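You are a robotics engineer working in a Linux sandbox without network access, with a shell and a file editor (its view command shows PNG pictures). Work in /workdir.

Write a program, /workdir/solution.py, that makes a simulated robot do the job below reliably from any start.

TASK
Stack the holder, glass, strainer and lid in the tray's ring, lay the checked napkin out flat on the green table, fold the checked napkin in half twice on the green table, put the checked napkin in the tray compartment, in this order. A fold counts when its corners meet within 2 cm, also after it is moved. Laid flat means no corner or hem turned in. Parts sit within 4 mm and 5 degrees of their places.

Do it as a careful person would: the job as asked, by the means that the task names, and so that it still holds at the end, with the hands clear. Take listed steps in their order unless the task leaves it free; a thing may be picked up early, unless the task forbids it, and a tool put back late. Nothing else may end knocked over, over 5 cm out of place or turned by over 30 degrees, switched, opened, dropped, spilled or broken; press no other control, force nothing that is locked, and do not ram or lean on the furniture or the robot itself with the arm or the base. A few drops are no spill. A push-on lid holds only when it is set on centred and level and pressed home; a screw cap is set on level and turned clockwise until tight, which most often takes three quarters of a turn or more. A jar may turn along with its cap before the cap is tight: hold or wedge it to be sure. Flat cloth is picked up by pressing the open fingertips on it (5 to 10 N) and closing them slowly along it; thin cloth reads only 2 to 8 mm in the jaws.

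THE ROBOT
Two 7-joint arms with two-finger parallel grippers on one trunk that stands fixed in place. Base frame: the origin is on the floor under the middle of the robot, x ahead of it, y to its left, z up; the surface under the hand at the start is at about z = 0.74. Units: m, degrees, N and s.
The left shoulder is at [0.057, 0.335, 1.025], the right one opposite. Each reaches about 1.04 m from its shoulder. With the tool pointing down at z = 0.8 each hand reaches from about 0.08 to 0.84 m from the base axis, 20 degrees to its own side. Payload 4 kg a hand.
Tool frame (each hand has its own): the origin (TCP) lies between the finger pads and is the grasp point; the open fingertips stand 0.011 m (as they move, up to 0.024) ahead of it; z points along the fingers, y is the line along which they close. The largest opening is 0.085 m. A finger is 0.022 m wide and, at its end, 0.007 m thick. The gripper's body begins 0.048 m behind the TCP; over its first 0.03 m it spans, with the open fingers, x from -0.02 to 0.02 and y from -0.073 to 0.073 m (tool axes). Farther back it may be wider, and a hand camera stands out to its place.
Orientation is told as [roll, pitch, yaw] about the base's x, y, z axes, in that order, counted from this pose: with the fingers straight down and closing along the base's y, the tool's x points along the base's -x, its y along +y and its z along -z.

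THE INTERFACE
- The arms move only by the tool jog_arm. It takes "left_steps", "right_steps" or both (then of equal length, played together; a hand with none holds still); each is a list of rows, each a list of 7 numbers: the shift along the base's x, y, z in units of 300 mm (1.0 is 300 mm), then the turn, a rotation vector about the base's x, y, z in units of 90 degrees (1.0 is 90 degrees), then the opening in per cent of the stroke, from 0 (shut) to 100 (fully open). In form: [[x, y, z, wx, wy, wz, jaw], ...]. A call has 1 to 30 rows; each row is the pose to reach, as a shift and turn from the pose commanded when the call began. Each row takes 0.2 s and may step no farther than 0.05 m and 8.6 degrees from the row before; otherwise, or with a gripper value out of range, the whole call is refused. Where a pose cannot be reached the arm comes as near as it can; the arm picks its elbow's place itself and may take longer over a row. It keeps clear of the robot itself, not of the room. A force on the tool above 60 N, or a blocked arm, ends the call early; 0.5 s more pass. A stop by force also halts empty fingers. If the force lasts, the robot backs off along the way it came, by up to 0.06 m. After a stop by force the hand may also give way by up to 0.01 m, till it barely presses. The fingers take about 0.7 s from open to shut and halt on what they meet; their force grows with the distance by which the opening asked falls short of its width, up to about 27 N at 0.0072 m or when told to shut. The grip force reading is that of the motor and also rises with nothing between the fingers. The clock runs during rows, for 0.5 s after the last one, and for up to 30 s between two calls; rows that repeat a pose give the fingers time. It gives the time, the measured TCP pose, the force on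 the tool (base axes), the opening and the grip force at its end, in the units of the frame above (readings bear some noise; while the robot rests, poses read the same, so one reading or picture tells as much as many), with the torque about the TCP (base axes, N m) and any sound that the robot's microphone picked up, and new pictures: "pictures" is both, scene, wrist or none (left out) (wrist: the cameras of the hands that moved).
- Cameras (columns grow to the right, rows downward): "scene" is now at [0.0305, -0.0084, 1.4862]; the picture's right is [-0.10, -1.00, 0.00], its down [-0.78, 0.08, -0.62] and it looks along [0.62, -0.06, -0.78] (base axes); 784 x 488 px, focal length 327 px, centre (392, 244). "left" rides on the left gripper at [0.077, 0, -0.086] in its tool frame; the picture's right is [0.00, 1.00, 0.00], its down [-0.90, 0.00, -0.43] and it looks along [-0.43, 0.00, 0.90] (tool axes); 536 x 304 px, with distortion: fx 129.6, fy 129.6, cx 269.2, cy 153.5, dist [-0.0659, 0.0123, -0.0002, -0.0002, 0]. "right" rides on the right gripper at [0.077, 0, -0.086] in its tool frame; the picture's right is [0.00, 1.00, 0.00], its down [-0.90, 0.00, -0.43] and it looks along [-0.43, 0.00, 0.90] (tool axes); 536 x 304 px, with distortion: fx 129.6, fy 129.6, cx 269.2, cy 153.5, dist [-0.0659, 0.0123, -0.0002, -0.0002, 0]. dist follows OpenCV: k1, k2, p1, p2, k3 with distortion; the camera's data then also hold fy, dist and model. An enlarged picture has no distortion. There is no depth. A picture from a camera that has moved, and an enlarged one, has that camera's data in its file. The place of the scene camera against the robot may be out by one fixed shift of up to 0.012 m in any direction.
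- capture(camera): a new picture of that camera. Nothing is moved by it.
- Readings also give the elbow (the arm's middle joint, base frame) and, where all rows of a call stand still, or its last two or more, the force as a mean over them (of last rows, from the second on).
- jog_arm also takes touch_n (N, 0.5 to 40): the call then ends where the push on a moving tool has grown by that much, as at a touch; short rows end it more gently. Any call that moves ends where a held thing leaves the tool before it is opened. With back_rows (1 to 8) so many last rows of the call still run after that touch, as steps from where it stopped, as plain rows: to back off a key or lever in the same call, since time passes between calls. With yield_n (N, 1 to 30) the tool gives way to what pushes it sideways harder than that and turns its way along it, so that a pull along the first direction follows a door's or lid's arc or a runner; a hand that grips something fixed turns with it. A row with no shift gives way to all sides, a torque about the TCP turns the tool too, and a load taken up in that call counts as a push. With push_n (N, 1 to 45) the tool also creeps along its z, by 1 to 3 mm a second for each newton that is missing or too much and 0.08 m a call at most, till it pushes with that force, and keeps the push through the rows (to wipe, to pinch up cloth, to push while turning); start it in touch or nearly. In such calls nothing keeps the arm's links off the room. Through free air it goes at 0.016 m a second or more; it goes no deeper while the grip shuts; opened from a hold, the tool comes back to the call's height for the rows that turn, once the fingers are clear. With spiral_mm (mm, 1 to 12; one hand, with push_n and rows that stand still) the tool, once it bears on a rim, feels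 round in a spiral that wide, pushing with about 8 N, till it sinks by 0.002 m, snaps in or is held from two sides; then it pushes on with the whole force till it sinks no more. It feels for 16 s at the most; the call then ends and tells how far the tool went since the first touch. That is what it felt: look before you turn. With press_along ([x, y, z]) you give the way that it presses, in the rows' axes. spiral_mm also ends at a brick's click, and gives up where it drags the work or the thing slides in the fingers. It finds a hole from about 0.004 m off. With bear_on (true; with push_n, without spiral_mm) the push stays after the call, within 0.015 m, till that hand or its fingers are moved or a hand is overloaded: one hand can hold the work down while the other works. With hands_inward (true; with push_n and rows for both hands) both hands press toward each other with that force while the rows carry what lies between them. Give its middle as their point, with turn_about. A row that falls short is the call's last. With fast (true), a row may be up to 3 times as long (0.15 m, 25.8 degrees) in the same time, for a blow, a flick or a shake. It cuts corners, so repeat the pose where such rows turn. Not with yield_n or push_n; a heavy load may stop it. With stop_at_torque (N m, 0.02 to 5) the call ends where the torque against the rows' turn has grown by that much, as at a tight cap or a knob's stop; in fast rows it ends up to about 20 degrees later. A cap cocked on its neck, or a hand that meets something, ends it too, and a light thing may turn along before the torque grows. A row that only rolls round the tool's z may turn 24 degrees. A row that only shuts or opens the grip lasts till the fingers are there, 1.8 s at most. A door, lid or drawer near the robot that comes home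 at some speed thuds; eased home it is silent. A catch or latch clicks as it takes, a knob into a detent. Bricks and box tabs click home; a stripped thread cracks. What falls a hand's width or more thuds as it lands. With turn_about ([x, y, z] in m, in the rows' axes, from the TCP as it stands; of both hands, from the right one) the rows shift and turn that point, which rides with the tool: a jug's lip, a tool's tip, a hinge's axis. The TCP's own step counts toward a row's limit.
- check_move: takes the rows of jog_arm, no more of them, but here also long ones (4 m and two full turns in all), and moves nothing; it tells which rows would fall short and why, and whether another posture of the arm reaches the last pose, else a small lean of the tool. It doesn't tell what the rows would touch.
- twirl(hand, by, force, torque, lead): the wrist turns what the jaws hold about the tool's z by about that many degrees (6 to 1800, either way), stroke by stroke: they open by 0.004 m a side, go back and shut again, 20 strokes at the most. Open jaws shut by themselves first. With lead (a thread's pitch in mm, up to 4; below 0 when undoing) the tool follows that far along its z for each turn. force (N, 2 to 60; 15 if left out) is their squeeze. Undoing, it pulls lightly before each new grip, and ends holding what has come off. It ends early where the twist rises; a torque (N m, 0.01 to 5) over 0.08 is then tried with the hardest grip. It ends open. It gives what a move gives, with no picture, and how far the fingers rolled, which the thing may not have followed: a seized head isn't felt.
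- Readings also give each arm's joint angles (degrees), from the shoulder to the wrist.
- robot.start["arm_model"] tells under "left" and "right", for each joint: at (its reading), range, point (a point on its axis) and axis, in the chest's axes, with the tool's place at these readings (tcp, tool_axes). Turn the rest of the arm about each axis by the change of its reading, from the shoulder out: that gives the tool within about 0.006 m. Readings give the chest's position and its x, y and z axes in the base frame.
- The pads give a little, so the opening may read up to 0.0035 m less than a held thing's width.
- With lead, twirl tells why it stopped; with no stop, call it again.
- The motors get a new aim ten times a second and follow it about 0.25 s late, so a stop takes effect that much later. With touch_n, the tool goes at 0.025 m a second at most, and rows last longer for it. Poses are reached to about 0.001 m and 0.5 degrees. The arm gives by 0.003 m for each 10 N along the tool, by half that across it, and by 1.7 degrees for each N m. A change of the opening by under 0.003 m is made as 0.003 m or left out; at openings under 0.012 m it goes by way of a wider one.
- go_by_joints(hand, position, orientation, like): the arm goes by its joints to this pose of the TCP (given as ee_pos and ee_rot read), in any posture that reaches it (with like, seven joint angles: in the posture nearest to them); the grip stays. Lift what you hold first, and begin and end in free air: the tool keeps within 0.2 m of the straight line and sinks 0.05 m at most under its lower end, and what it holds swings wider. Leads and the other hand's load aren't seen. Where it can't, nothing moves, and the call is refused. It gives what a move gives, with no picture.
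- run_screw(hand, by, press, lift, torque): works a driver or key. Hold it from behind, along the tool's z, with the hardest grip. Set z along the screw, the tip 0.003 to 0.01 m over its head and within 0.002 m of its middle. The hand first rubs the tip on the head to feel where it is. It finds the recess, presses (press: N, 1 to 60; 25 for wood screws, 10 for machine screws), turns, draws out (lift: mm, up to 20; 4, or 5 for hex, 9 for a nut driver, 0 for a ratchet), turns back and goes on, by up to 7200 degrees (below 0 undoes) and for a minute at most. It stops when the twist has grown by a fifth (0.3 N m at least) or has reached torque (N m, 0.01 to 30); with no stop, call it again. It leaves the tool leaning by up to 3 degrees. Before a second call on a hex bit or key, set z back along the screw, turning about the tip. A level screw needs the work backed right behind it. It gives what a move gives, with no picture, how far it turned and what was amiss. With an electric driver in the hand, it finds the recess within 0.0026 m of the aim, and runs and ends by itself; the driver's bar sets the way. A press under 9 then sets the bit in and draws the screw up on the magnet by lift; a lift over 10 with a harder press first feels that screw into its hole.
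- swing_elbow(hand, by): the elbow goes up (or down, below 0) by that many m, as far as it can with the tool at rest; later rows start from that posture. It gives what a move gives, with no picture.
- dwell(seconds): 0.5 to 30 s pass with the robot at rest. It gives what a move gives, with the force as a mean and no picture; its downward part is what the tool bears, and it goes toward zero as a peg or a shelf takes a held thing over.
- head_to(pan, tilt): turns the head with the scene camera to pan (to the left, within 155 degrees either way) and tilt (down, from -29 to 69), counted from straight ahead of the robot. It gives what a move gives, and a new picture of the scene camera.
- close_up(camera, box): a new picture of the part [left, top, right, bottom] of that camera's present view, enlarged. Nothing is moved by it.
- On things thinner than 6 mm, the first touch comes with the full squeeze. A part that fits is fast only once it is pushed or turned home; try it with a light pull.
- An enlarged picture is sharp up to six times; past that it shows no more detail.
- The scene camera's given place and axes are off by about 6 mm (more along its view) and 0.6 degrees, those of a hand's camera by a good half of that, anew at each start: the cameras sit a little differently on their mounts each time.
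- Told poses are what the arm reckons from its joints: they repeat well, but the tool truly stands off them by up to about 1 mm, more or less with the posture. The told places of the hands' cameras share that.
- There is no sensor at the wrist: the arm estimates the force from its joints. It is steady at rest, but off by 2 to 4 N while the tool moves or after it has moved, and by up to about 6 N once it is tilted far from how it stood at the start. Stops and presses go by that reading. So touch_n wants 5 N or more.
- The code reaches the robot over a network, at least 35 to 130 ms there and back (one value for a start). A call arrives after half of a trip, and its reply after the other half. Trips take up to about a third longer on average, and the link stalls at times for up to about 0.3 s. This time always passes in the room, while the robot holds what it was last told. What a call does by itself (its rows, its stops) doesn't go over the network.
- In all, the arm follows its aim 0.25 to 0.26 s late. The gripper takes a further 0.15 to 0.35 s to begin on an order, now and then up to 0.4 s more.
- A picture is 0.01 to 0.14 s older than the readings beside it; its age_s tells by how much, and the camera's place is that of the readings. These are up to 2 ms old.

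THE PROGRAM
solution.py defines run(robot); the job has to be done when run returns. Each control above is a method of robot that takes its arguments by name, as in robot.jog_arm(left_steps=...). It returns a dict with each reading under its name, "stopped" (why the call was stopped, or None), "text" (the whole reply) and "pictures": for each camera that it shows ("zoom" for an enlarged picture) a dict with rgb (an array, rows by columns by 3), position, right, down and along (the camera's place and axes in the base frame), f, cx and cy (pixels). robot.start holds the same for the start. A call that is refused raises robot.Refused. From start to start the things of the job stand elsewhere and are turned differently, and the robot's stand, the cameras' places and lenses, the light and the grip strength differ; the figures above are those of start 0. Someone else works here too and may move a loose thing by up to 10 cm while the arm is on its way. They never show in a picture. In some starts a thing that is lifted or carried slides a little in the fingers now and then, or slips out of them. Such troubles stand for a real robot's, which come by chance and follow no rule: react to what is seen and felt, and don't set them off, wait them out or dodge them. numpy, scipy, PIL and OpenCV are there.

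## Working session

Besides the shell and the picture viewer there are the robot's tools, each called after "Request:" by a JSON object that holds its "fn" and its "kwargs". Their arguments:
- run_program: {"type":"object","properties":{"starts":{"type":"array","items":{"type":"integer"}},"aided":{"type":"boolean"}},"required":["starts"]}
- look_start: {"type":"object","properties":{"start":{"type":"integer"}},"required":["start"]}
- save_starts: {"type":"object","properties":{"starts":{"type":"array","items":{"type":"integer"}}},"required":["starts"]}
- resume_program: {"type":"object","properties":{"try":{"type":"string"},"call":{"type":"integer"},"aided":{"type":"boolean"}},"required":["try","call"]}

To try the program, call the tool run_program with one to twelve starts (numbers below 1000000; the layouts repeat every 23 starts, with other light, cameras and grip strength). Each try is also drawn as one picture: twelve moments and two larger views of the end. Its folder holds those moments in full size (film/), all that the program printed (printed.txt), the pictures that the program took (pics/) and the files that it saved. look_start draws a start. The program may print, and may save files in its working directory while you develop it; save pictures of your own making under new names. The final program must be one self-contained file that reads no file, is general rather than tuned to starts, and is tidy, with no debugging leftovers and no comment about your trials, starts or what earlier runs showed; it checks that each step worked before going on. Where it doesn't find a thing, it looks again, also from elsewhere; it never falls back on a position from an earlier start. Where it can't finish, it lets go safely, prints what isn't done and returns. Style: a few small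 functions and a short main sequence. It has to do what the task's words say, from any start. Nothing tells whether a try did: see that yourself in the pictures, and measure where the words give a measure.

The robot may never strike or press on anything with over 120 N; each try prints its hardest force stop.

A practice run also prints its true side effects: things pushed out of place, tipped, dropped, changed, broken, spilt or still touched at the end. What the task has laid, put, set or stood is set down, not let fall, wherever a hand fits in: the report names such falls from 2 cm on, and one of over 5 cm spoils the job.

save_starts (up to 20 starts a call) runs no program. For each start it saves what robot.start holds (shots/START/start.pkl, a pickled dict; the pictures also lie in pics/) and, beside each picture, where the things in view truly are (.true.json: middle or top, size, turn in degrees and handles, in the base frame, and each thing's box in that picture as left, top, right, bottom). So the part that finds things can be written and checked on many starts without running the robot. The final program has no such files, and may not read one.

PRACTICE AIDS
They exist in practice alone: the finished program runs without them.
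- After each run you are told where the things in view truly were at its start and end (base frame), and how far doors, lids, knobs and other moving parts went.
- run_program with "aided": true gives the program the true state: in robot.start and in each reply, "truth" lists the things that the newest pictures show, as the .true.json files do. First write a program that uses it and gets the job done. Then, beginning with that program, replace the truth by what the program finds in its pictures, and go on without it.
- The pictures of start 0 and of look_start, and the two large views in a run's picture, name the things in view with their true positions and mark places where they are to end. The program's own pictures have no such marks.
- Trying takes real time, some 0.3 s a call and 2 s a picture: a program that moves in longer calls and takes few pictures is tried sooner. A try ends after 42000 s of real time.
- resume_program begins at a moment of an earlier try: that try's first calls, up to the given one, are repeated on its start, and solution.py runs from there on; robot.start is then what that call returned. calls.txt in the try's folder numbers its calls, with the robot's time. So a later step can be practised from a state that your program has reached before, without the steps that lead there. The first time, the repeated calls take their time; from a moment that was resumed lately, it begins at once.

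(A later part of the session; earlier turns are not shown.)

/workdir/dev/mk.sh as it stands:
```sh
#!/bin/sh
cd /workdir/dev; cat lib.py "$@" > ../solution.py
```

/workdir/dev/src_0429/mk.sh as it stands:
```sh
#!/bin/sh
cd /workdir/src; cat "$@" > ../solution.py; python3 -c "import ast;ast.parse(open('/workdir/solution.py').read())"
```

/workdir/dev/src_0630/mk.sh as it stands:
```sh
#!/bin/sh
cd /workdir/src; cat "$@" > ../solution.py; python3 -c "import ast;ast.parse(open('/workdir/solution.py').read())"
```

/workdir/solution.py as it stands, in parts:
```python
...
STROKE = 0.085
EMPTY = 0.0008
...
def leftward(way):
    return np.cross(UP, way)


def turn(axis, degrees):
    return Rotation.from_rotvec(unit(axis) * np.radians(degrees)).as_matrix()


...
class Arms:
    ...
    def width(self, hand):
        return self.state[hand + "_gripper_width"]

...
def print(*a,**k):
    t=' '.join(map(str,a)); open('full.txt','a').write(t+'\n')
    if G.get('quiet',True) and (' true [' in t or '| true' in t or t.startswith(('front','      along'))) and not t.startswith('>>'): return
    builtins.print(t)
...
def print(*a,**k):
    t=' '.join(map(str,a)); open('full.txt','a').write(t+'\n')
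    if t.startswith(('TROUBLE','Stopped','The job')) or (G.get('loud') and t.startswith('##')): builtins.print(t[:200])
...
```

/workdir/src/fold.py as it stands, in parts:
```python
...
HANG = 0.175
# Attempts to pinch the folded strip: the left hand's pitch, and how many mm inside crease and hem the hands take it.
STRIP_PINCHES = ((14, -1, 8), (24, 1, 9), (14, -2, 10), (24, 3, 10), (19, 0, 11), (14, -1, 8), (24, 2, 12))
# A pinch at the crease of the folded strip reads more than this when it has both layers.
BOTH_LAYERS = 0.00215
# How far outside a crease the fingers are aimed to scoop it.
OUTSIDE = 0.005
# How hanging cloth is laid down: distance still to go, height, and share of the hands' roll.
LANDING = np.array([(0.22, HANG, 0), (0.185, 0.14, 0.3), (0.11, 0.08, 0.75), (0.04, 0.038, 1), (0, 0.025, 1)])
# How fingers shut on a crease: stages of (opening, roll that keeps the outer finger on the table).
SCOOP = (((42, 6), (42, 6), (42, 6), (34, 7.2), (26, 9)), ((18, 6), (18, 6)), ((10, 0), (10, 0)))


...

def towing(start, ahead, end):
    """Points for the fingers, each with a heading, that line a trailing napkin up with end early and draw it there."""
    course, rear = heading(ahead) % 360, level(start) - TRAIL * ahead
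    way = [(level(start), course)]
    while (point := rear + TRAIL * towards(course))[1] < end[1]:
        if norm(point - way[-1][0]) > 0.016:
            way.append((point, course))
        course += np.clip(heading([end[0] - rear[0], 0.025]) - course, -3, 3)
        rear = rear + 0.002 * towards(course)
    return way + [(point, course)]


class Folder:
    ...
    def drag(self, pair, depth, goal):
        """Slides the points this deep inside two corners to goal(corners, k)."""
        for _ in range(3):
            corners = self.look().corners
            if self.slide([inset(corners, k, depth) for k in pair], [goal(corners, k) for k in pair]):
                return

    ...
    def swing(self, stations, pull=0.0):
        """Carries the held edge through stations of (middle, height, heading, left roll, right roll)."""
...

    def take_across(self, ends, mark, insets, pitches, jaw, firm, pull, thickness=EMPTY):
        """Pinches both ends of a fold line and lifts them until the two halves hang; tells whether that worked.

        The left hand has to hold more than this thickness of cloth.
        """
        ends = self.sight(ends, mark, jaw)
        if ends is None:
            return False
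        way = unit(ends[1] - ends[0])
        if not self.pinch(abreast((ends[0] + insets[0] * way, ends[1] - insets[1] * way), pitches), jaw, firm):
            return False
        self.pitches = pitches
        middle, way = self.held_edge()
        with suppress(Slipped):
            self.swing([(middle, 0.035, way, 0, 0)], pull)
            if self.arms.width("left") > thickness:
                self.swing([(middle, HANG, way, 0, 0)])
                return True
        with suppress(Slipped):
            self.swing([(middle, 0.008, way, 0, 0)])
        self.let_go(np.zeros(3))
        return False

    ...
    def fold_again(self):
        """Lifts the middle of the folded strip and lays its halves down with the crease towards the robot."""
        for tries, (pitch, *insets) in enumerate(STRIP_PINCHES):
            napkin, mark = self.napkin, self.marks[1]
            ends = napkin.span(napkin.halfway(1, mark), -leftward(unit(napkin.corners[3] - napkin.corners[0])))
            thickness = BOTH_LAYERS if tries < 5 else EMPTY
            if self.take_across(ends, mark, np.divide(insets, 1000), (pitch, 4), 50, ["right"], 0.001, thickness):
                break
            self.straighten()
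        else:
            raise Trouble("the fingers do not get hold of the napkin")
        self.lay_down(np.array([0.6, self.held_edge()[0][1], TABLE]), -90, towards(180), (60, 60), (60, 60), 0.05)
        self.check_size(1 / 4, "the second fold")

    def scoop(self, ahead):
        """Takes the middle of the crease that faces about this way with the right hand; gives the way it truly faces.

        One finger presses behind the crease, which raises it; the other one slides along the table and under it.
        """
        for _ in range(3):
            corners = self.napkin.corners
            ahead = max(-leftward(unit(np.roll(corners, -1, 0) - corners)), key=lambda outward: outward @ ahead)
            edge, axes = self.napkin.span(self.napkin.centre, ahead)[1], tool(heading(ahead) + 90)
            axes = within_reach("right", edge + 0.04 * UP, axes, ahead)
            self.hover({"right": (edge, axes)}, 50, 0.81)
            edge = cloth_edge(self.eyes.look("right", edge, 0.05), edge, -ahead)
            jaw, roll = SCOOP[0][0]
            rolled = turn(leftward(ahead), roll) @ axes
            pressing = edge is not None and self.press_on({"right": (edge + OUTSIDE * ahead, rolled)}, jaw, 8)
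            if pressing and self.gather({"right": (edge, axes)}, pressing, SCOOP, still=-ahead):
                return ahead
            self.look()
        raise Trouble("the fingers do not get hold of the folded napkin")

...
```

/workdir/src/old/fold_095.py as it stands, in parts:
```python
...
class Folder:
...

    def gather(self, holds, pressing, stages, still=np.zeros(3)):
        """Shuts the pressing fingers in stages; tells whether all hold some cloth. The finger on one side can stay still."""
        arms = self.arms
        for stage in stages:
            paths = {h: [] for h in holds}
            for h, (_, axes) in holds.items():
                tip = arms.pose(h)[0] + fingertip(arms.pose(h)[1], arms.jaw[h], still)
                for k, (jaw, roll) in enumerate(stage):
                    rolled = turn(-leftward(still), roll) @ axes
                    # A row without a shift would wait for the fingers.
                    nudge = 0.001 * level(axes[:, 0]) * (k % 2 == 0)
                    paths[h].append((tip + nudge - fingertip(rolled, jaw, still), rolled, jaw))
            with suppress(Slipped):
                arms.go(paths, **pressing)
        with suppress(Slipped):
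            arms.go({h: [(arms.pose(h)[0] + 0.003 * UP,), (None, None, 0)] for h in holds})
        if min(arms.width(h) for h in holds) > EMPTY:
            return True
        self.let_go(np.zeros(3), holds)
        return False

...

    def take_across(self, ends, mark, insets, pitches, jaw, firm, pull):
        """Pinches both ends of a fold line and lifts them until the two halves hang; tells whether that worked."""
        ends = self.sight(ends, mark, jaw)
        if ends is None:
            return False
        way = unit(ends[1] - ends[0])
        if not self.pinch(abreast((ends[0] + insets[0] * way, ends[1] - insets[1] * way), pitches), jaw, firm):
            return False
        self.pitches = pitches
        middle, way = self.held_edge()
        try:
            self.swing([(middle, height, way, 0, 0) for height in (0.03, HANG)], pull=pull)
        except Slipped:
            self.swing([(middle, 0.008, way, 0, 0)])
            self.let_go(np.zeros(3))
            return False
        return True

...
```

```bash
cd /workdir; for s in 233 358; do echo == $s; tail -12 runs/128_start$s/printed.txt | cut -c1-200; tail -8 runs/128_start$s/calls.txt | cut -c1-220; done; cat src/dbg.py | head -80; cat src/lay.py
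```

```text
== 233
## shift [[-1, -8], [2, 1]]
## grips [(6, -5, None)]
69 87.2 s jog_arm
70 87.2 s close_up
71 88.5 s jog_arm
72 90.7 s jog_arm
73 92.2 s jog_arm
74 98.0 s jog_arm
75 100.3 s jog_arm
76 100.4 s close_up
== 358
## shift [[1, -3], [5, 2]]
## grips [(6, -5, None)]
71 107.2 s close_up
72 108.2 s jog_arm
73 110.5 s jog_arm
74 112.1 s jog_arm
75 117.9 s jog_arm
76 119.5 s jog_arm
77 121.1 s jog_arm
78 121.2 s close_up


import pickle, time, traceback
def truth(r): return {t['name']:t for t in r.get('truth',[])}
def show(a,h,tag=''):
    l=a.state; print(f"{l['time_s']} {tag} {h} p={l[h+'_ee_pos']} r={l[h+'_ee_rot']} F={l[h+'_force']} w={l[h+'_gripper_width']} g={l[h+'_gripper_force']}")
def pack(pic):
    d={k:v for k,v in pic.items() if k!='rgb'}; d['png']=cv2.imencode('.png',pic['rgb'])[1]; return d
np.set_printoptions(precision=4,suppress=True,linewidth=170)
NAMES={'holder':'glass holder','glass':'tea glass','strainer':'tea strainer','lid':'strainer lid','ring':'tea tray'}
LOG={'pics':[],'notes':[]}; TRUTH={}; G={}
def now(): return G['arms'].state['time_s']
def spy(robot):
    orig=robot.close_up
    class R:
        def __getattr__(s,k): return getattr(robot,k)
        def close_up(s,**kw):
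            r=orig(**kw); d=pack(r['pictures']['zoom']); d.update(cam=kw['camera'],box=kw['box'],truth=truth(r),t=now()); LOG['pics'].append(d); TRUTH.update(truth(r)); return r
        def jog_arm(s,**kw):
            r=robot.jog_arm(**kw)
            if r['stopped'] and 'touch_n' not in kw: print(r['time_s'],'  STOP',r['stopped'][:160])
            for x in r['text'].split('\n'):
                if 'reach' in x or 'sound' in x.lower() or 'left the' in x: print(r['time_s'],'  !',x[:160])
            return r
        def swing_elbow(s,**kw):
            e=G['arms'].state[kw['hand']+'_elbow']; r=robot.swing_elbow(**kw); print(now(),'  elbow',kw['hand'],np.round(e,2),np.round(r[kw['hand']+'_elbow'],2)); return r
        def go_by_joints(s,**kw): print(now(),'  BY JOINTS',kw['hand']); return robot.go_by_joints(**kw)
    TRUTH.update(truth(robot.start)); LOG['truth0']=dict(TRUTH); LOG['start']={k:pack(v) for k,v in robot.start['pictures'].items()}
    return R()
def hook(owner,name,after=None,before=None):
    get,put=(owner.__getitem__,owner.__setitem__) if isinstance(owner,dict) else (lambda k:getattr(owner,k),lambda k,v:setattr(owner,k,v))
    f=get(name)
    def g(*a,**k):
        if before: before(*a,**k)
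        r=f(*a,**k)
        if after:
            try: after(r,*a,**k)
            except Exception: traceback.print_exc()
        return r
    put(name,g)
def note(tag,part,ref=None):
    t=TRUTH.get(NAMES[part.shape.name])
    LOG['notes'].append(dict(tag=tag,name=part.shape.name,n=len(LOG['pics']),foot=part.foot,axis=part.axis,truth=t,pose=G['arms'].pose('left'),ref=ref))
    print(f"{now()} {tag} {part.shape.name} mid {part.middle} tilt {angle(part.axis,UP):.1f} sc {part.score:.2f}",'' if part.handle is None else 'h %.0f'%heading(part.handle),'' if ref is None else f'off {np.round((part.foot-ref)*1000,1)}','| true',t and (t.get('centre'),t.get('tilt'),t.get('yaw')))
def dump():
    LOG.update(fix=G['eyes'].fix,green=G['eyes'].green)
    if 'f' in G: LOG.update(tray=G['f'].tray,marks=G['f'].marks)
    pickle.dump(LOG,open('log.pkl','wb'))
def corners():
    t=TRUTH.get('checked napkin')
    if not t: return None,''
    c=np.array(t['own_corners']); return c,f"true {c.tolist()} sides {np.round(norm(c-np.roll(c,-1,0))*1000)} diag {np.round(norm(c[:2]-c[2:])*1000)} top {t['top_z']} open {t['lies_open']}"
def seen(n,f):
    c,txt=corners(); LOG['notes'].append(dict(tag='look',name='napkin',n=len(LOG['pics']),corners=n.corners,truth=TRUTH.get('checked napkin')))
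    e='' if c is None or n.share<0.53 else np.round([(q-c[norm(c-q).argmin()])[:2]*1000 for q in n.corners]).astype(int).tolist()
    print(f"{now()} look {txt}\n      seen {np.round(n.corners[:,:2],3).tolist() if c is None or n.share<0.53 else ''} share {n.share:.3f} err {e} checks {[round(float(np.ptp(n.ruler(k)[1])),2) for k in range(4)]} sharp {[round(float(n.sharpness(k))*1000,1) for k in range(4)]}")
def peek(f,tag):
    f.eyes.look('scene',f.middle+[0,0.05,0.04],0.25); c,txt=corners()
    LOG['notes'].append(dict(tag=tag,name='napkin',n=len(LOG['pics']),corners=None,truth=TRUTH.get('checked napkin'))); print(now(),tag,txt); return c
def pinched(r,f,holds,*a,**k):
    A=f.arms; hs=list(holds); way=unit(holds['right'][0]-holds['left'][0]) if len(hs)==2 else towards(-90)
    print(now(),'pinch',r,[(A.width(h),A.state[h+'_gripper_force'],A.state[h+'_force'][2]) for h in hs],'drift',[round(float((f.tips(h)-holds[h][0])@leftward(way))*1000,1) for h in hs])
    c=peek(f,'pinched')
    if c is not None: print('      along',np.round((c-f.tips(hs[0]))@leftward(way)*1000).tolist())
    if len(hs)==1: rel('scooped')
def rel(tag):
    c,_=corners()
    if c is None: return
    d=lambda a,b:np.round((c[a]-c[b])*1000).astype(int).tolist()
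    print(f'>> {tag}: c3-c0 {d(3,0)} c2-c1 {d(2,1)} c1-c0 {d(1,0)} c2-c0 {d(2,0)} max {round(max(norm(a-b) for a in c for b in c)*1000)}')
def sighted(r,f,ends,mark,*a):
    print(now(),'sight',mark,'shift',None if r is None else [np.round((a-b)[:2]*1000,1).tolist() for a,b in zip(r,ends)],'ends',None if r is None else np.round(r,4)[:,:2].tolist())
    if r is not None and norm(r[0]-r[1])<0.2:
        v=G['view']; w=unit(r[0]-r[1]); hem=f.marks[0]-5.34
        s=[way_to_mark(v,r[1]+0.045*w,w,sg*leftward(w),hem+0.045/CHECK) for sg in (1,-1)]; print('      stagger',np.round(np.array(s)*1000,1))
def swung(r,f,stations,*a,**k):
    if len(stations)==1 and stations[0][1]==HANG and stations[0][3]==0: peek(f,'hang'); rel('hang'); print('      grips',[(f.arms.width(h),f.arms.state[h+'_gripper_force']) for h in HANDS])
def watch(arms,tray):
    st=Sighting(Shape('s',[(34,0),(34,132)],[(1,1)],(1,1),[(0,1)]*3,clear=True),on_tray(tray,RING_PLACE),UP); rows=arms.rows
    def spied(paths,step,swing):
LAYOUTS=np.array([[0.632,-0.328],[0.562,-0.107],[0.634,-0.294],[0.639,-0.208],[0.623,-0.239],[0.629,-0.196],[0.642,-0.208],[0.581,-0.125],[0.64,-0.091],[0.666,-0.23],[0.713,-0.197],[0.706,-0.291],[0.677,-0.258],[0.675,-0.157],[0.684,-0.291],[0.603,-0.328],[0.626,-0.146],[0.685,-0.264],[0.634,-0.264],[0.518,-0.161],[0.615,-0.303],[0.604,-0.194],[0.597,-0.297]])
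def layout(): return int(norm(LAYOUTS-LOG['truth0']['checked napkin']['centre'][:2]).argmin())
def print(*a,**k):
    t=' '.join(map(str,a)); open('full.txt','a').write(t+'\n')
    if t.startswith(('TROUBLE','Stopped','The job')) or (G.get('loud') and t.startswith('##')): builtins.print(t[:200])
def packet(f,tag,way,look=True):
    if look: peek(f,tag)
    c,_=corners(); a=-towards(way); s=leftward(a)
    d=[[int(round(1000*(c[k]-c[0])@u)) for k in (3,2,1)] for u in (a,s)]
    print(f'## {tag} along {d[0]} lat {d[1]} max {round(max(norm(p-q) for p in c for q in c)*1000)}')
def cloth_only(robot):
    arms=Arms(robot); eyes=Eyes(robot,arms); st=Stacker(arms,eyes,survey(arms,eyes)); st.find_ring(); st.rise()
    return Folder(arms,eyes,st.tray)
def tracer():
    def after(r,a,paths,*x,**k):
        if G.get('trace') and paths: print('   trace',now(),[(round(a.jaw[h]),round(a.width(h)*1e4),round(a.state[h+'_gripper_force']),round(a.state[h+'_force'][2]),round(float((a.pose(h)[0]+a.pose(h)[1][:,2]*fingertips(a.width(h)))[2]*1000-740),1)) for h in HANDS])
    hook(Arms,'go',after)
    hook(Folder,'gather',lambda *a,**k:G.update(trace=False),lambda *a,**k:G.update(trace=True))
def pick(order,**factors):
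    L=layout(); k=order.index(L); v={n:x[k%len(x)] for n,x in factors.items()}; print('## layout',L,v); return v
```

```bash
cd /workdir; for s in 233 358 255; do echo == $s; grep -n -E 'trace|pinch|sight|STOP|!' runs/128_start$s/full.txt | tail -22 | cut -c1-200; done
```

```text
== 233
13:55.2 sight -0.20718213058419244 shift [[0.8, -0.1], [-0.1, -1.3]] ends [[0.5673, -0.0677], [0.5604, -0.3817]]
14:63.2 pinch True [(0.0021, 39.6, 7.1), (0.0021, 39.6, 4.1)] drift [2.3, -0.1]
15:63.2 pinched true [[0.431, -0.06, 0.741], [0.422, -0.379, 0.742], [0.704, -0.382, 0.741], [0.706, -0.061, 0.741]] sides [319. 282. 321. 275.] diag [422. 426.] top 0.759 open 0.89
26:86.0 sight -0.19 shift [[2.8, 1.7], [0.5, -1.2]] ends [[0.5424, -0.1742], [0.5387, -0.3355]]
28:   trace 90.7 [(26, 212, 2, 10, 2.9), (26, 228, 0, 6, 2.2)]
29:   trace 92.2 [(18, 131, 1, 8, 2.6), (18, 152, 1, 6, 2.0)]
30:   trace 98.0 [(0, 39, 6, 7, 4.3), (0, 0, 29, 3, 1.6)]
31:   trace 100.3 [(30, 253, 0, 1, 33.6), (30, 260, 0, 0, 36.9)]
32:100.3 pinch False [(0.0253, 0.1, 1.3), (0.026, 0.0, -0.2)] drift [-1.6, -0.4]
33:100.3 pinched true [[0.386, -0.311, 0.741], [0.694, -0.313, 0.743], [0.691, -0.315, 0.741], [0.393, -0.319, 0.741]] sides [308.   4. 298.  11.] diag [305. 301.] top 0.758 open 0.49
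== 358
14:66.2 sight -0.20718213058419244 shift [[0.5, 1.1], [-0.6, 1.4]] ends [[0.6179, 0.0338], [0.6132, -0.2769]]
15:81.2 pinch True [(0.0019, 35.7, 1.1), (0.0019, 35.8, 6.2)] drift [2.6, 1.5]
16:81.2 pinched true [[0.481, 0.042, 0.741], [0.476, -0.276, 0.747], [0.759, -0.281, 0.741], [0.757, 0.039, 0.741]] sides [318. 283. 320. 276.] diag [426. 422.] top 0.762 open 0.89
26:105.6 sight -0.19 shift [[0.8, 2.5], [-0.5, 1.3]] ends [[0.5941, -0.1758], [0.5876, -0.3374]]
28:   trace 110.5 [(26, 223, 2, 11, 2.5), (26, 211, 1, 10, 1.4)]
29:   trace 112.1 [(18, 136, 0, 10, 2.2), (18, 152, 0, 11, 1.5)]
30:   trace 117.9 [(0, 0, 28, 5, 1.7), (0, 19, 6, 6, 1.3)]
31:   trace 119.5 [(0, 0, 28, 5, 1.7), (0, 15, 36, 0, 1.9)]
32:   trace 121.1 [(30, 260, 0, 1, 33.1), (30, 257, 0, 1, 33.7)]
33:121.1 pinch False [(0.026, 0.1, 1.1), (0.0257, 0.1, 0.8)] drift [-0.0, -0.4]
34:121.1 pinched true [[0.437, -0.316, 0.741], [0.731, -0.353, 0.745], [0.733, -0.353, 0.742], [0.439, -0.32, 0.741]] sides [296.   4. 296.   4.] diag [298. 294.] top 0.757 open 0.51
== 255
60:   trace 190.6 [(18, 161, 3, 9, 3.1), (18, 151, 0, 9, 1.9)]
61:   trace 196.4 [(0, 0, 1, 5, 2.4), (0, 16, 20, 3, 1.8)]
62:   trace 198.8 [(30, 260, 0, -1, 32.9), (30, 256, 0, 0, 35.7)]
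63:198.8 pinch False [(0.026, 0.1, -0.9), (0.0256, 0.1, 0.0)] drift [-0.3, -0.1]
64:198.8 pinched true [[0.459, -0.366, 0.741], [0.747, -0.364, 0.743], [0.747, -0.364, 0.742], [0.465, -0.367, 0.742]] sides [288.   1. 282.   6.] diag [288. 282.] top 0.758 open 0.5
72:236.7 sight -0.19 shift [[3.0, 0.6], [-0.2, 0.6]] ends [[0.6062, -0.2057], [0.6112, -0.3645]]
74:   trace 241.6 [(26, 221, 2, 10, 4.3), (26, 221, 2, 9, 2.0)]
75:   trace 243.1 [(18, 149, 1, 10, 4.3), (18, 149, 0, 10, 2.1)]
76:   trace 248.9 [(0, 32, 5, 3, 3.8), (0, 43, 2, 5, 1.6)]
77:   trace 251.0 [(0, 32, 4, 4, 3.8), (0, 19, 20, 1, 2.0)]
78:251.0 pinch True [(0.0032, 4.5, 3.5), (0.0019, 20.4, 0.6)] drift [1.3, 1.0]
79:251.0 pinched true [[0.469, -0.365, 0.741], [0.748, -0.359, 0.743], [0.748, -0.359, 0.742], [0.47, -0.364, 0.741]] sides [279.   1. 278.   1.] diag [279. 278.] top 0.766 open 0.46
87:292.2 sight -0.19 shift [[3.1, 1.1], [-0.2, 0.5]] ends [[0.6077, -0.2029], [0.613, -0.3628]]
89:   trace 298.2 [(26, 232, 2, 10, 3.5), (26, 223, 2, 10, 2.7)]
90:   trace 299.8 [(18, 144, 2, 9, 3.2), (18, 151, 2, 11, 2.5)]
91:   trace 305.6 [(0, 4, 1, 4, 2.7), (0, 43, 4, 5, 2.3)]
92:   trace 311.8 [(0, 4, 0, 4, 2.7), (0, 40, 3, 1, 2.6)]
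93:   trace 317.7 [(0, 4, 0, 4, 2.7), (0, 40, 3, 1, 2.7)]
94:   trace 323.5 [(0, 4, 0, 4, 2.7), (0, 40, 3, 1, 2.6)]
95:   trace 325.3 [(30, 256, 0, -2, 34.2), (30, 252, 0, 0, 35.6)]
96:325.3 pinch False [(0.0256, 0.1, -2.0), (0.0252, 0.0, -0.5)] drift [-0.7, -0.6]
97:325.3 pinched true [[0.466, -0.374, 0.741], [0.759, -0.363, 0.742], [0.759, -0.362, 0.741], [0.462, -0.368, 0.741]] sides [293.   1. 297.   7.] diag [293. 297.] top 0.755 open 0.5
```

View /tmp/a.png

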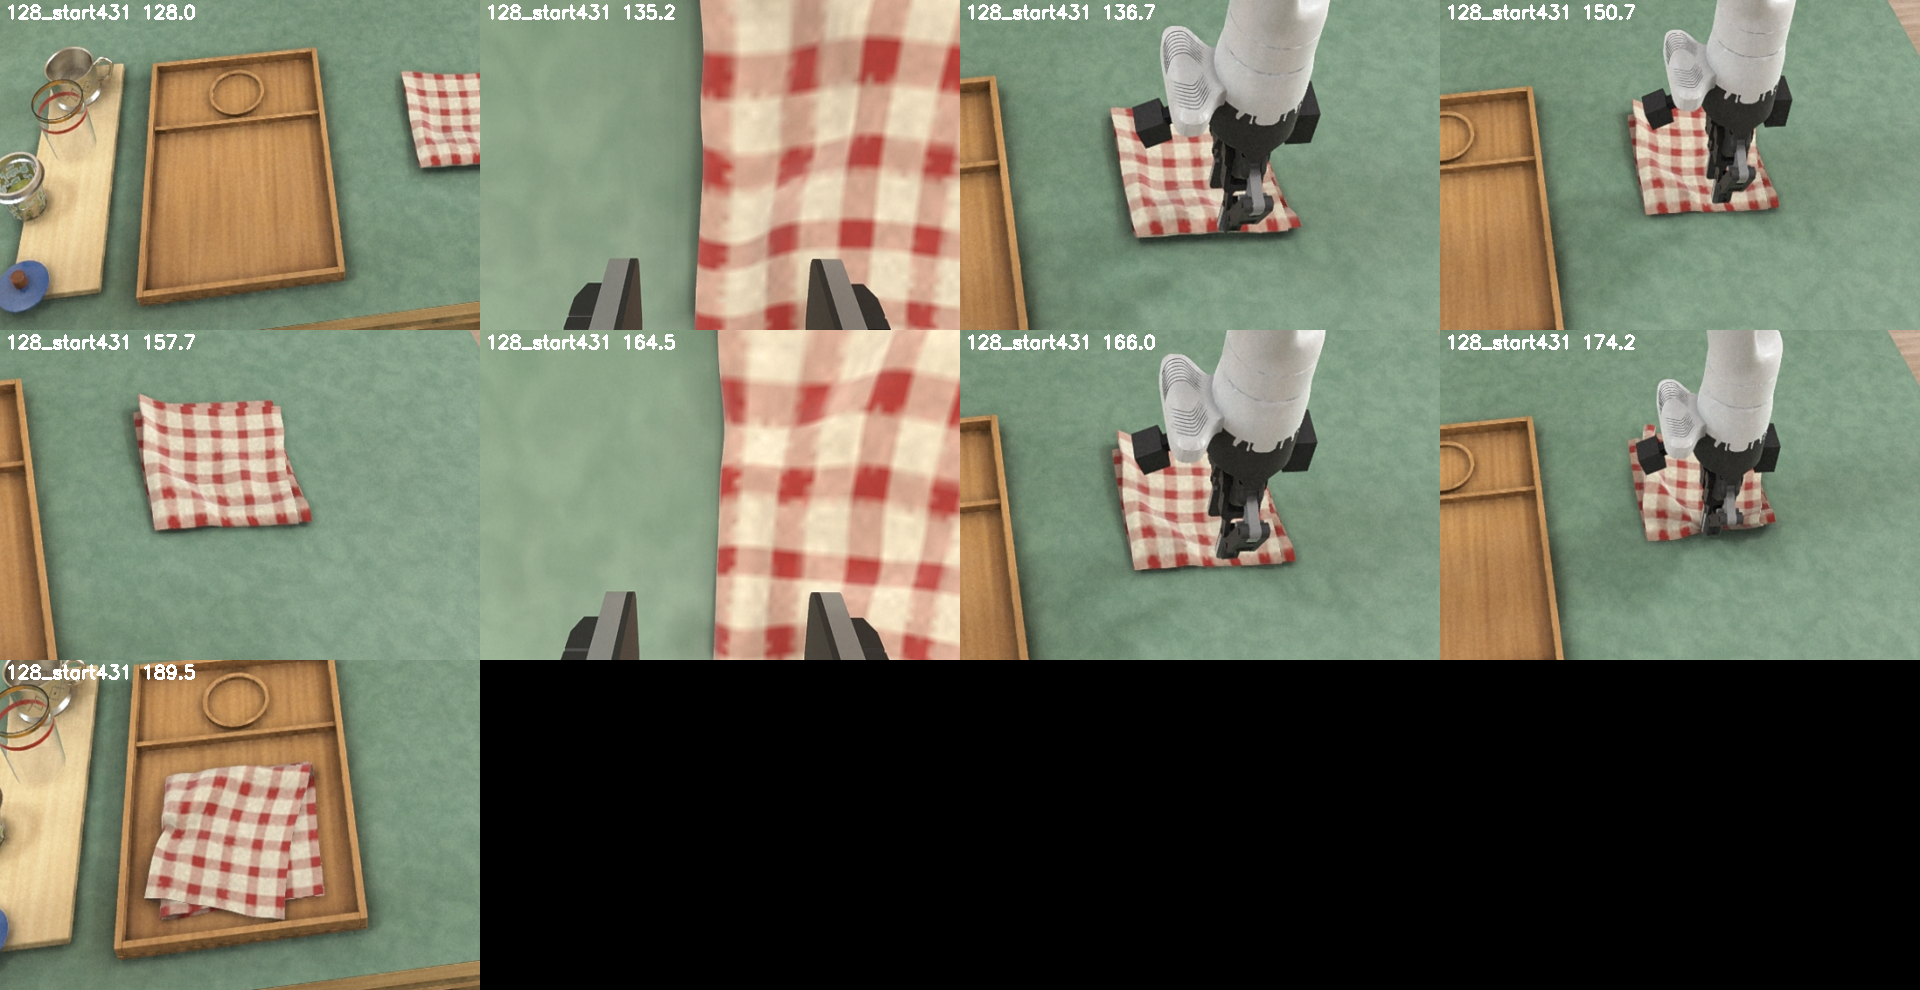

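```bash
cd /workdir; sed -n '/fold2/,$p' runs/128_start431/full.txt | cut -c1-190 | head -60
```

```text
## fold2 top 20 along [0, -3, 1] lat [-2, -4, -5] max 8
126.7   elbow right [ 0.29 -0.34  1.38] [ 0.28 -0.37  1.38]
   trace 140.0 [(30, 256, 0, 0, 236.0), (26, 237, 3, 10, 2.8)]
   trace 141.7 [(30, 256, 0, 0, 235.9), (18, 155, 0, 6, 1.6)]
   trace 143.2 [(30, 256, 0, 0, 236.0), (10, 80, 1, 8, 2.2)]
   trace 149.1 [(30, 256, 0, 0, 235.9), (0, 0, 5, 4, 2.3)]
   trace 150.7 [(30, 256, 0, -1, 235.9), (30, 260, 0, -1, 36.9)]
150.7 pinch False [(0.026, 0.1, -0.8)] drift [15.5]
150.7 pinched true [[0.748, -0.346, 0.741], [0.736, -0.355, 0.745], [0.747, -0.349, 0.743], [0.749, -0.347, 0.742]] sides [16. 13.  3.  2.] diag [ 4. 16.] top 0.758 open 0.27
      along [147.0, 135.0, 146.0, 148.0]
>> scooped: c3-c0 [1, -1, 1] c2-c1 [11, 6, -2] c1-c0 [-12, -9, 4] c2-c0 [-1, -3, 2] max 16
157.7 look true [[0.748, -0.346, 0.741], [0.736, -0.355, 0.745], [0.747, -0.349, 0.743], [0.749, -0.347, 0.742]] sides [16. 13.  3.  2.] diag [ 4. 16.] top 0.758 open 0.27
      seen [[0.603, -0.189], [0.593, -0.347], [0.75, -0.352], [0.777, -0.204]] share 0.261 err  checks [5.79, 5.55, 5.05, 5.99] sharp [9.5, 8.7, 7.0, 11.3]
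   trace 169.3 [(30, 256, 0, -1, 237.3), (26, 232, 2, 10, 2.5)]
   trace 170.8 [(30, 256, 0, -1, 237.2), (18, 160, 2, 5, 1.5)]
   trace 172.3 [(30, 256, 0, -1, 237.2), (10, 76, 3, 8, 1.8)]
   trace 174.2 [(30, 256, 0, -1, 237.2), (0, 20, 15, 3, 1.9)]
174.2 pinch True [(0.002, 15.3, 3.0)] drift [15.5]
174.2 pinched true [[0.754, -0.348, 0.741], [0.725, -0.362, 0.745], [0.753, -0.351, 0.743], [0.755, -0.349, 0.742]] sides [32. 30.  3.  2.] diag [ 4. 33.] top 0.768 open 0.26
      along [141.0, 112.0, 140.0, 142.0]
>> scooped: c3-c0 [1, -1, 1] c2-c1 [28, 11, -2] c1-c0 [-29, -14, 4] c2-c0 [-1, -3, 2] max 33
189.5 look true [[0.497, -0.035, 0.747], [0.477, 0.005, 0.748], [0.497, -0.034, 0.749], [0.496, -0.035, 0.748]] sides [45. 44.  2.  1.] diag [ 2. 44.] top 0.766 open 0.28
      seen [[0.488, 0.122], [0.492, -0.035], [0.643, -0.035], [0.646, 0.12]] share 0.267 err  checks [5.25, 5.25, 5.12, 5.55] sharp [9.2, 10.3, 8.7, 7.8]
189.5 == put_away done; real 1293
>> put_away: c3-c0 [-1, 0, 1] c2-c1 [20, -39, 1] c1-c0 [-20, 40, 1] c2-c0 [0, 1, 2] max 45
## final along [0, -1, -39] lat [-1, 0, -21] max 45
real 1293.4819350242615
```

```bash
cd /workdir/src; cat xr.py | head -40; grep -n "def scoop3" -A22 xs.py; cat core.py | sed -n 60,247p
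```

```text
def dev(robot):
    import re
    G['loud']=1; t=robot.dwell(seconds=0.5)['time_s']
    run=min(BEDS,key=lambda r:abs(float(re.search(r'([\d.]+) == fold_once done',open(f'/workdir/runs/{r}/full.txt').read())[1])+0.6-t))
    f=folder(robot,run,False); f.arms.jaw.update(left=30,right=30); slides(); tracer(); f.look(); rel('fold_once'); print('## bed',run,'fold_once done')
    hook(Folder,'gather',lambda r,f,holds,*a,**k:print('## pinch',r,[(f.arms.width(h),f.arms.state[h+'_gripper_force']) for h in holds]))
    try: f.fold_again()
    finally: packet(f,f"fold2 top {round(TRUTH['checked napkin']['top_z']*1000-740)}",180,False)
    f.put_away()
BEDS=['096_start358','094_start314','102_start373','102_start374']
45:def scoop3(f,inside,stages,force=8,lift=3,h='right'):
46-    """stages: lists of (inner finger shift, jaw, roll)"""
47-    A=f.arms; corners=f.napkin.corners
48-    ahead=max(-leftward(unit(np.roll(corners,-1,0)-corners)),key=lambda o:o@towards(180))
49-    edge,axes=f.napkin.span(f.napkin.centre,ahead)[1],tool(heading(ahead)+90)
50-    axes=within_reach(h,edge+0.04*UP,axes,ahead)
51-    f.hover({h:(edge,axes)},50,0.81); edge=cloth_edge(f.eyes.look(h,edge,0.05),edge,-ahead)
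52-    def pose(inner,jaw,roll):
53-        x=turn(leftward(ahead),roll)@axes; return inner-fingertip(x,jaw,-ahead),x,jaw
54-    def inner():
55-        p,x=A.pose(h); return p+fingertip(x,A.jaw[h],-ahead)
56-    s0=stages[0][0]; at=level(edge)-inside/1000*ahead
57-    A.go({h:[pose(at+UP*0.785,*s0[1:])]}); off=max(0,A.state[h+'_force'][2])
58-    A.go({h:[pose(at+UP*(TABLE+0.007),*s0[1:])]},step=0.021)
59-    for st in stages:
60-        z=inner()[2]
61-        with suppress(Slipped): A.go({h:[pose(at+UP*z-ahead*s/1000+0.001*(k%2==0)*leftward(ahead),j,r) for k,(s,j,r) in enumerate(st)]},push_n=force+off,press_along=[0,0,-1])
62-    with suppress(Slipped): A.go({h:[(A.pose(h)[0]+lift/1000*UP,),(None,None,0)]})
63-    return ahead
64-def which(V):
65-    import glob
66-    done=''.join(open(p).read() for p in glob.glob('/workdir/runs/09[7-9]*/printed.txt')+glob.glob('/workdir/runs/1*/printed.txt'))
67-    k=next(k for k in V if f'VARIANT {k} ' not in done); print('## VARIANT',k,'.'); return V[k]
def turn(axis, degrees):
    return Rotation.from_rotvec(unit(axis) * np.radians(degrees)).as_matrix()


def angle(a, b):
    return np.degrees(np.arccos(np.clip(unit(a) @ unit(b), -1, 1)))


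def tool(yaw, pitch=0.0):
    """Tool axes: fingers down, turned by yaw, leaning to the camera's side by pitch."""
    return turn(UP, yaw) @ FINGERS_DOWN @ turn([0, 1, 0], pitch)


def bearing(hand, point):
    return heading(point - SHOULDER[hand])


def wrap(degrees):
    return (degrees + 180) % 360 - 180


def align(a, b):
    """The smallest turn that takes direction a to direction b."""
    return turn(np.cross(a, b), angle(a, b))


def yaw_of(axes):
    return heading(-(align(axes[:, 2], -UP) @ axes)[:, 0])


def twist(hand, position, axes):
    """About how far the last joint stands from the middle of its range."""
    return wrap(bearing(hand, position) - 180 - yaw_of(axes))


def stretch(hand, position, axes):
    """Distance from shoulder to wrist."""
    return norm(position - WRIST * axes[:, 2] - SHOULDER[hand])


def reachable(hand, position, axes):
    return 0.255 < stretch(hand, position, axes) < 0.712 and abs(twist(hand, position, axes)) < 150


def fingertips(width):
    """How far the fingertips stand ahead of the TCP at this opening."""
    return 0.0245 - 0.0135 * (width / STROKE) ** 2.2


TIP = fingertips(0)


def within_reach(hand, tip, axes, hinge=None):
    """These axes, leaning from or to the shoulder as far as it takes to get the shut fingertips to tip."""
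    hinge = -leftward(level(tip - SHOULDER[hand])) if hinge is None else hinge
    for lean in sorted(range(-20, 56), key=abs):
        leaning = turn(hinge, lean) @ axes
        if 0.275 < stretch(hand, tip - TIP * leaning[:, 2], leaning) < 0.703:
            return leaning
    return axes


def aloft(hand, point, axes, height):
    """The pose that has the fingertips at this height over point."""
    tip = level(point) + UP * height
    axes = within_reach(hand, tip, axes)
    return tip - TIP * axes[:, 2], axes


# ---------------------------------------------------------------- arms

class Arms:
    """Moves the hands along straight lines and keeps the newest readings."""

    def __init__(self, robot):
        self.robot = robot
        self.state = robot.start
        self.jaw = {h: min(100.0, 100 * self.width(h) / STROKE) for h in HANDS}

    def pose(self, hand):
        axes = Rotation.from_euler("xyz", self.state[hand + "_ee_rot"], degrees=True).as_matrix()
        return np.array(self.state[hand + "_ee_pos"], float), axes @ FINGERS_DOWN

    def width(self, hand):
        return self.state[hand + "_gripper_width"]

    def wait(self, seconds):
        self.state = self.robot.dwell(seconds=seconds)

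    def rows(self, paths, step, swing):
        """Cuts paths of (position, axes, jaw) into rows; None keeps a value."""
        now = {h: (*self.pose(h), self.jaw[h]) for h in paths}
        rows = {h: [] for h in paths}
        for points in zip(*paths.values()):
            goal = {h: [old if new is None else new for old, new in zip(now[h], (*p, None, None, None))]
                    for h, p in zip(paths, points)}
            spin = {h: Rotation.from_matrix(goal[h][1] @ now[h][1].T).as_rotvec() for h in paths}
            need = max(max(norm(goal[h][0] - now[h][0]) / step, np.degrees(norm(spin[h])) / swing) for h in paths)
            count = max(1, int(np.ceil(need - 1e-6)))
            for h in paths:
                (p, axes, jaw), (p1, _, jaw1) = now[h], goal[h]
                rows[h] += [(p + t * (p1 - p), Rotation.from_rotvec(t * spin[h]).as_matrix() @ axes, jaw + t * (jaw1 - jaw))
                            for t in np.arange(1, count + 1) / count]
            now = goal
        return rows

    def go(self, paths, step=0.045, swing=8.0, **options):
        """Plays the paths of one or both hands together; tells why it stopped early, if it did."""
        rows = self.rows(paths, step, swing)
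        while any(rows.values()):
            steps = {}
            for h in rows:
                p0, axes0 = self.pose(h)
                steps[h] = np.array([[*(p - p0) / 0.3, *Rotation.from_matrix(axes @ axes0.T).as_rotvec() / (np.pi / 2),
                                      np.clip(jaw, 0, 100)] for p, axes, jaw in rows[h][:30]])
            count = min(int(np.cumprod(norm(s[:, 3:6]) < 1.75).sum()) for s in steps.values())
            self.state = self.robot.jog_arm(**{h + "_steps": s[:count].tolist() for h, s in steps.items()}, **options)
            for h in rows:
                self.jaw[h] = rows[h][count - 1][2]
                rows[h] = rows[h][count:]
            if "left the tool" in (self.state["stopped"] or ""):
                raise Slipped("what the hand held has slipped out")
            if self.state["stopped"] or "out of reach" in self.state["text"]:
                return self.state["stopped"] or "out of reach"
        return None

    def carry(self, paths, step):
        """Takes cloth along paths, passing over rows that fall short; tells whether the hands got to their ends."""
        rows = self.rows(paths, step, 8.0)
        while any(rows.values()):
            # Fingers that settle on bunched cloth are reported like a slip.
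            with suppress(Slipped):
                rows = rows if self.go(rows) else {}
            if min(self.width(h) for h in paths) < EMPTY:
                raise Slipped("the napkin has slipped out")
            if rows:
                nearest = sum(norm([row[0] for row in rows[h]] - self.pose(h)[0]) for h in rows).argmin()
                rows = {h: rows[h][nearest + 1:] for h in rows}
        return all(norm(self.pose(h)[0] - paths[h][-1][0]) < 0.02 for h in paths)

    def raise_elbows(self):
        """Sets elbows upright that have sunk towards the other arm."""
        for hand, side in zip(HANDS, (1, -1)):
            position, axes = self.pose(hand)
            outward = side * leftward(unit(level(position - WRIST * axes[:, 2] - SHOULDER[hand])))
            if (self.state[hand + "_elbow"] - SHOULDER[hand]) @ outward < -0.05:
                with suppress(self.robot.Refused):
                    self.state = self.robot.swing_elbow(hand=hand, by=0.3)

    def move(self, hand, position=None, axes=None, jaw=None, **options):
        return self.go({hand: [(position, axes, jaw)]}, **options)

    def arrived(self, hand, position, axes):
        p, now = self.pose(hand)
        return norm(p - position) < 0.005 and Rotation.from_matrix(axes @ now.T).magnitude() < 0.05

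    def route(self, hand, position, axes, jaw):
        """A straight path that turns the hand the way round that its last joint allows."""
        p0, axes0 = self.pose(hand)
        joint = self.state[hand + "_joint angles"][6] * (1 if hand == "left" else -1)
        twist0 = joint + wrap(twist(hand, p0, axes0) - joint)
        spin = wrap(bearing(hand, position) - bearing(hand, p0)) - twist(hand, position, axes) + twist0
        lean0, lean1 = (Rotation.from_matrix(align(-UP, a[:, 2])).as_rotvec() for a in (axes0, axes))
        count = int(max(norm(position - p0) / 0.044, (abs(spin) + np.degrees(norm(lean1 - lean0))) / 7.9)) + 1
        return [(p0 + t * (position - p0),
                 Rotation.from_rotvec(lean0 + t * (lean1 - lean0)).as_matrix() @ tool(yaw_of(axes0) + t * spin), jaw)
                for t in np.arange(1, count + 1) / count]

    def travel(self, goals, jaw=None):
        """Takes hands through free air to their (position, axes)."""
        paths = {h: self.route(h, *goal, jaw) for h, goal in goals.items()}
        count = max(map(len, paths.values()))
        self.go({h: path + path[-1:] * (count - len(path)) for h, path in paths.items()})
        for hand, (position, axes) in goals.items():
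            if not self.arrived(hand, position, axes):
                self.go({hand: self.route(hand, position, axes, jaw)})
            if not self.arrived(hand, position, axes):
                self.change_posture(hand, position, axes)

    def change_posture(self, hand, position, axes):
        side = 1 if hand == "left" else -1
        like = [-side * bearing(hand, position), 35, 0, 80, 0, 65, side * twist(hand, position, axes)]
        orientation = Rotation.from_matrix(axes @ FINGERS_DOWN).as_euler("xyz", degrees=True)
        try:
            self.state = self.robot.go_by_joints(hand=hand, position=position.tolist(),
                                                 orientation=orientation.tolist(), like=[float(q) for q in like])
        except self.robot.Refused:
            raise Trouble(f"the {hand} hand cannot get where it is needed") from None
```

```bash
cd /workdir/src; cp fold.py old/fold_126.py; python3 - <<'E'
s=open('fold.py').read()
def rep(a,b):
    global s
    assert s.count(a)==1,a
    s=s.replace(a,b)
rep('''STRIP_PINCHES = ((14, -1, 8), (24, 1, 9), (14, -2, 10), (24, 3, 10), (19, 0, 11), (14, -1, 8), (24, 2, 12))
# A pinch at the crease of the folded strip reads more than this when it has both layers.
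BOTH_LAYERS = 0.00215
# How far outside a crease the fingers are aimed to scoop it.
OUTSIDE = 0.005
''','''# The left fingers reach out over the crease, so that they take both layers.
STRIP_PINCHES = ((6, -4.5, 8), (8, -3.5, 9), (14, -1, 10), (8, -3.5, 11), (14, -1, 12))
# Attempts to scoop a crease: the opening, and how far outside the crease the fingers are aimed.
SCOOPS = ((42, 0.005), (58, -0.001), (58, -0.004))
''')
rep('''# How fingers shut on a crease: stages of (opening, roll that keeps the outer finger on the table).
SCOOP = (((42, 6), (42, 6), (42, 6), (34, 7.2), (26, 9)), ((18, 6), (18, 6)), ((10, 0), (10, 0)))
''','')
rep('''def towing(start''','''def scooping(jaw):
    """How fingers shut on a crease: stages of (opening, roll that keeps the outer finger on the table)."""
    first = [(j, np.degrees(0.0045 / (j / 100 * STROKE + 0.007))) for j in (jaw, jaw, *range(jaw, 25, -8))]
    return first, [(18, 6)] * 2, [(10, 0)] * 2


def towing(start''')
rep('''firm, pull, thickness=EMPTY):
        """Pinches both ends of a fold line and lifts them until the two halves hang; tells whether that worked.

        The left hand has to hold more than this thickness of cloth.
        """
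''','''firm, pull):
        """Pinches both ends of a fold line and lifts them until the two halves hang; tells whether that worked."""
''')
rep('''            if self.arms.width("left") > thickness:
                self.swing([(middle, HANG, way, 0, 0)])
                return True
''','''            self.swing([(middle, HANG, way, 0, 0)])
            return True
''')
rep('''        for tries, (pitch, *insets) in enumerate(STRIP_PINCHES):''','''        for pitch, *insets in STRIP_PINCHES:''')
rep('''            thickness = BOTH_LAYERS if tries < 5 else EMPTY
''','')
rep('''["right"], 0.001, thickness):''','''["right"], 0.001):''')
rep('''        for _ in range(3):
            corners = self.napkin.corners
            ahead = max(''','''        for jaw, outside in SCOOPS:
            corners, stages = self.napkin.corners, scooping(jaw)
            ahead = max(''')
rep('''            jaw, roll = SCOOP[0][0]
            rolled = turn(leftward(ahead), roll) @ axes
''','''            rolled = turn(leftward(ahead), stages[0][0][1]) @ axes
''')
rep('edge + OUTSIDE * ahead','edge + outside * ahead')
rep('pressing, SCOOP, still','pressing, stages, still')
open('fold.py','w').write(s)
E
diff old/fold_126.py fold.py | head -90; ./mk.sh $(cat ALL); cd ..; python3 -c "
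import solution as s; print(s.scooping(42)); print(s.scooping(58))"; awk 'length>125' solution.py | wc -l; python3 -m pyflakes solution.py 2>&1 | head; cp solution.py src/old/solution_129.py
```

```text
11,15c11,14
< STRIP_PINCHES = ((14, -1, 8), (24, 1, 9), (14, -2, 10), (24, 3, 10), (19, 0, 11), (14, -1, 8), (24, 2, 12))
< # A pinch at the crease of the folded strip reads more than this when it has both layers.
< BOTH_LAYERS = 0.00215
< # How far outside a crease the fingers are aimed to scoop it.
< OUTSIDE = 0.005
---
> # The left fingers reach out over the crease, so that they take both layers.
> STRIP_PINCHES = ((6, -4.5, 8), (8, -3.5, 9), (14, -1, 10), (8, -3.5, 11), (14, -1, 12))
> # Attempts to scoop a crease: the opening, and how far outside the crease the fingers are aimed.
> SCOOPS = ((42, 0.005), (58, -0.001), (58, -0.004))
18,19d16
< # How fingers shut on a crease: stages of (opening, roll that keeps the outer finger on the table).
< SCOOP = (((42, 6), (42, 6), (42, 6), (34, 7.2), (26, 9)), ((18, 6), (18, 6)), ((10, 0), (10, 0)))
47a45,50
> def scooping(jaw):
>     """How fingers shut on a crease: stages of (opening, roll that keeps the outer finger on the table)."""
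>     first = [(j, np.degrees(0.0045 / (j / 100 * STROKE + 0.007))) for j in (jaw, jaw, *range(jaw, 25, -8))]
>     return first, [(18, 6)] * 2, [(10, 0)] * 2
> 
> 
218,222c221,222
<     def take_across(self, ends, mark, insets, pitches, jaw, firm, pull, thickness=EMPTY):
<         """Pinches both ends of a fold line and lifts them until the two halves hang; tells whether that worked.
< 
<         The left hand has to hold more than this thickness of cloth.
<         """
---
>     def take_across(self, ends, mark, insets, pitches, jaw, firm, pull):
>         """Pinches both ends of a fold line and lifts them until the two halves hang; tells whether that worked."""
233,235c233,234
<             if self.arms.width("left") > thickness:
<                 self.swing([(middle, HANG, way, 0, 0)])
<                 return True
---
>             self.swing([(middle, HANG, way, 0, 0)])
>             return True
282c281
<         for tries, (pitch, *insets) in enumerate(STRIP_PINCHES):
---
>         for pitch, *insets in STRIP_PINCHES:
285,286c284
<             thickness = BOTH_LAYERS if tries < 5 else EMPTY
<             if self.take_across(ends, mark, np.divide(insets, 1000), (pitch, 4), 50, ["right"], 0.001, thickness):
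---
>             if self.take_across(ends, mark, np.divide(insets, 1000), (pitch, 4), 50, ["right"], 0.001):
299,300c297,298
<         for _ in range(3):
<             corners = self.napkin.corners
---
>         for jaw, outside in SCOOPS:
>             corners, stages = self.napkin.corners, scooping(jaw)
306,309c304,306
<             jaw, roll = SCOOP[0][0]
<             rolled = turn(leftward(ahead), roll) @ axes
<             pressing = edge is not None and self.press_on({"right": (edge + OUTSIDE * ahead, rolled)}, jaw, 8)
<             if pressing and self.gather({"right": (edge, axes)}, pressing, SCOOP, still=-ahead):
---
>             rolled = turn(leftward(ahead), stages[0][0][1]) @ axes
>             pressing = edge is not None and self.press_on({"right": (edge + outside * ahead, rolled)}, jaw, 8)
>             if pressing and self.gather({"right": (edge, axes)}, pressing, stages, still=-ahead):
([(42, np.float64(6.038196904189003)), (42, np.float64(6.038196904189003)), (42, np.float64(6.038196904189003)), (34, np.float64(7.1819222230883115)), (26, np.float64(8.860172089651904))], [(18, 6), (18, 6)], [(10, 0), (10, 0)])
([(58, np.float64(4.579591612946189)), (58, np.float64(4.579591612946189)), (58, np.float64(4.579591612946189)), (50, np.float64(5.208707228462028)), (42, np.float64(6.038196904189003)), (34, np.float64(7.1819222230883115)), (26, np.float64(8.860172089651904))], [(18, 6), (18, 6)], [(10, 0), (10, 0)])
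0
python3.13: No module named pyflakes
```

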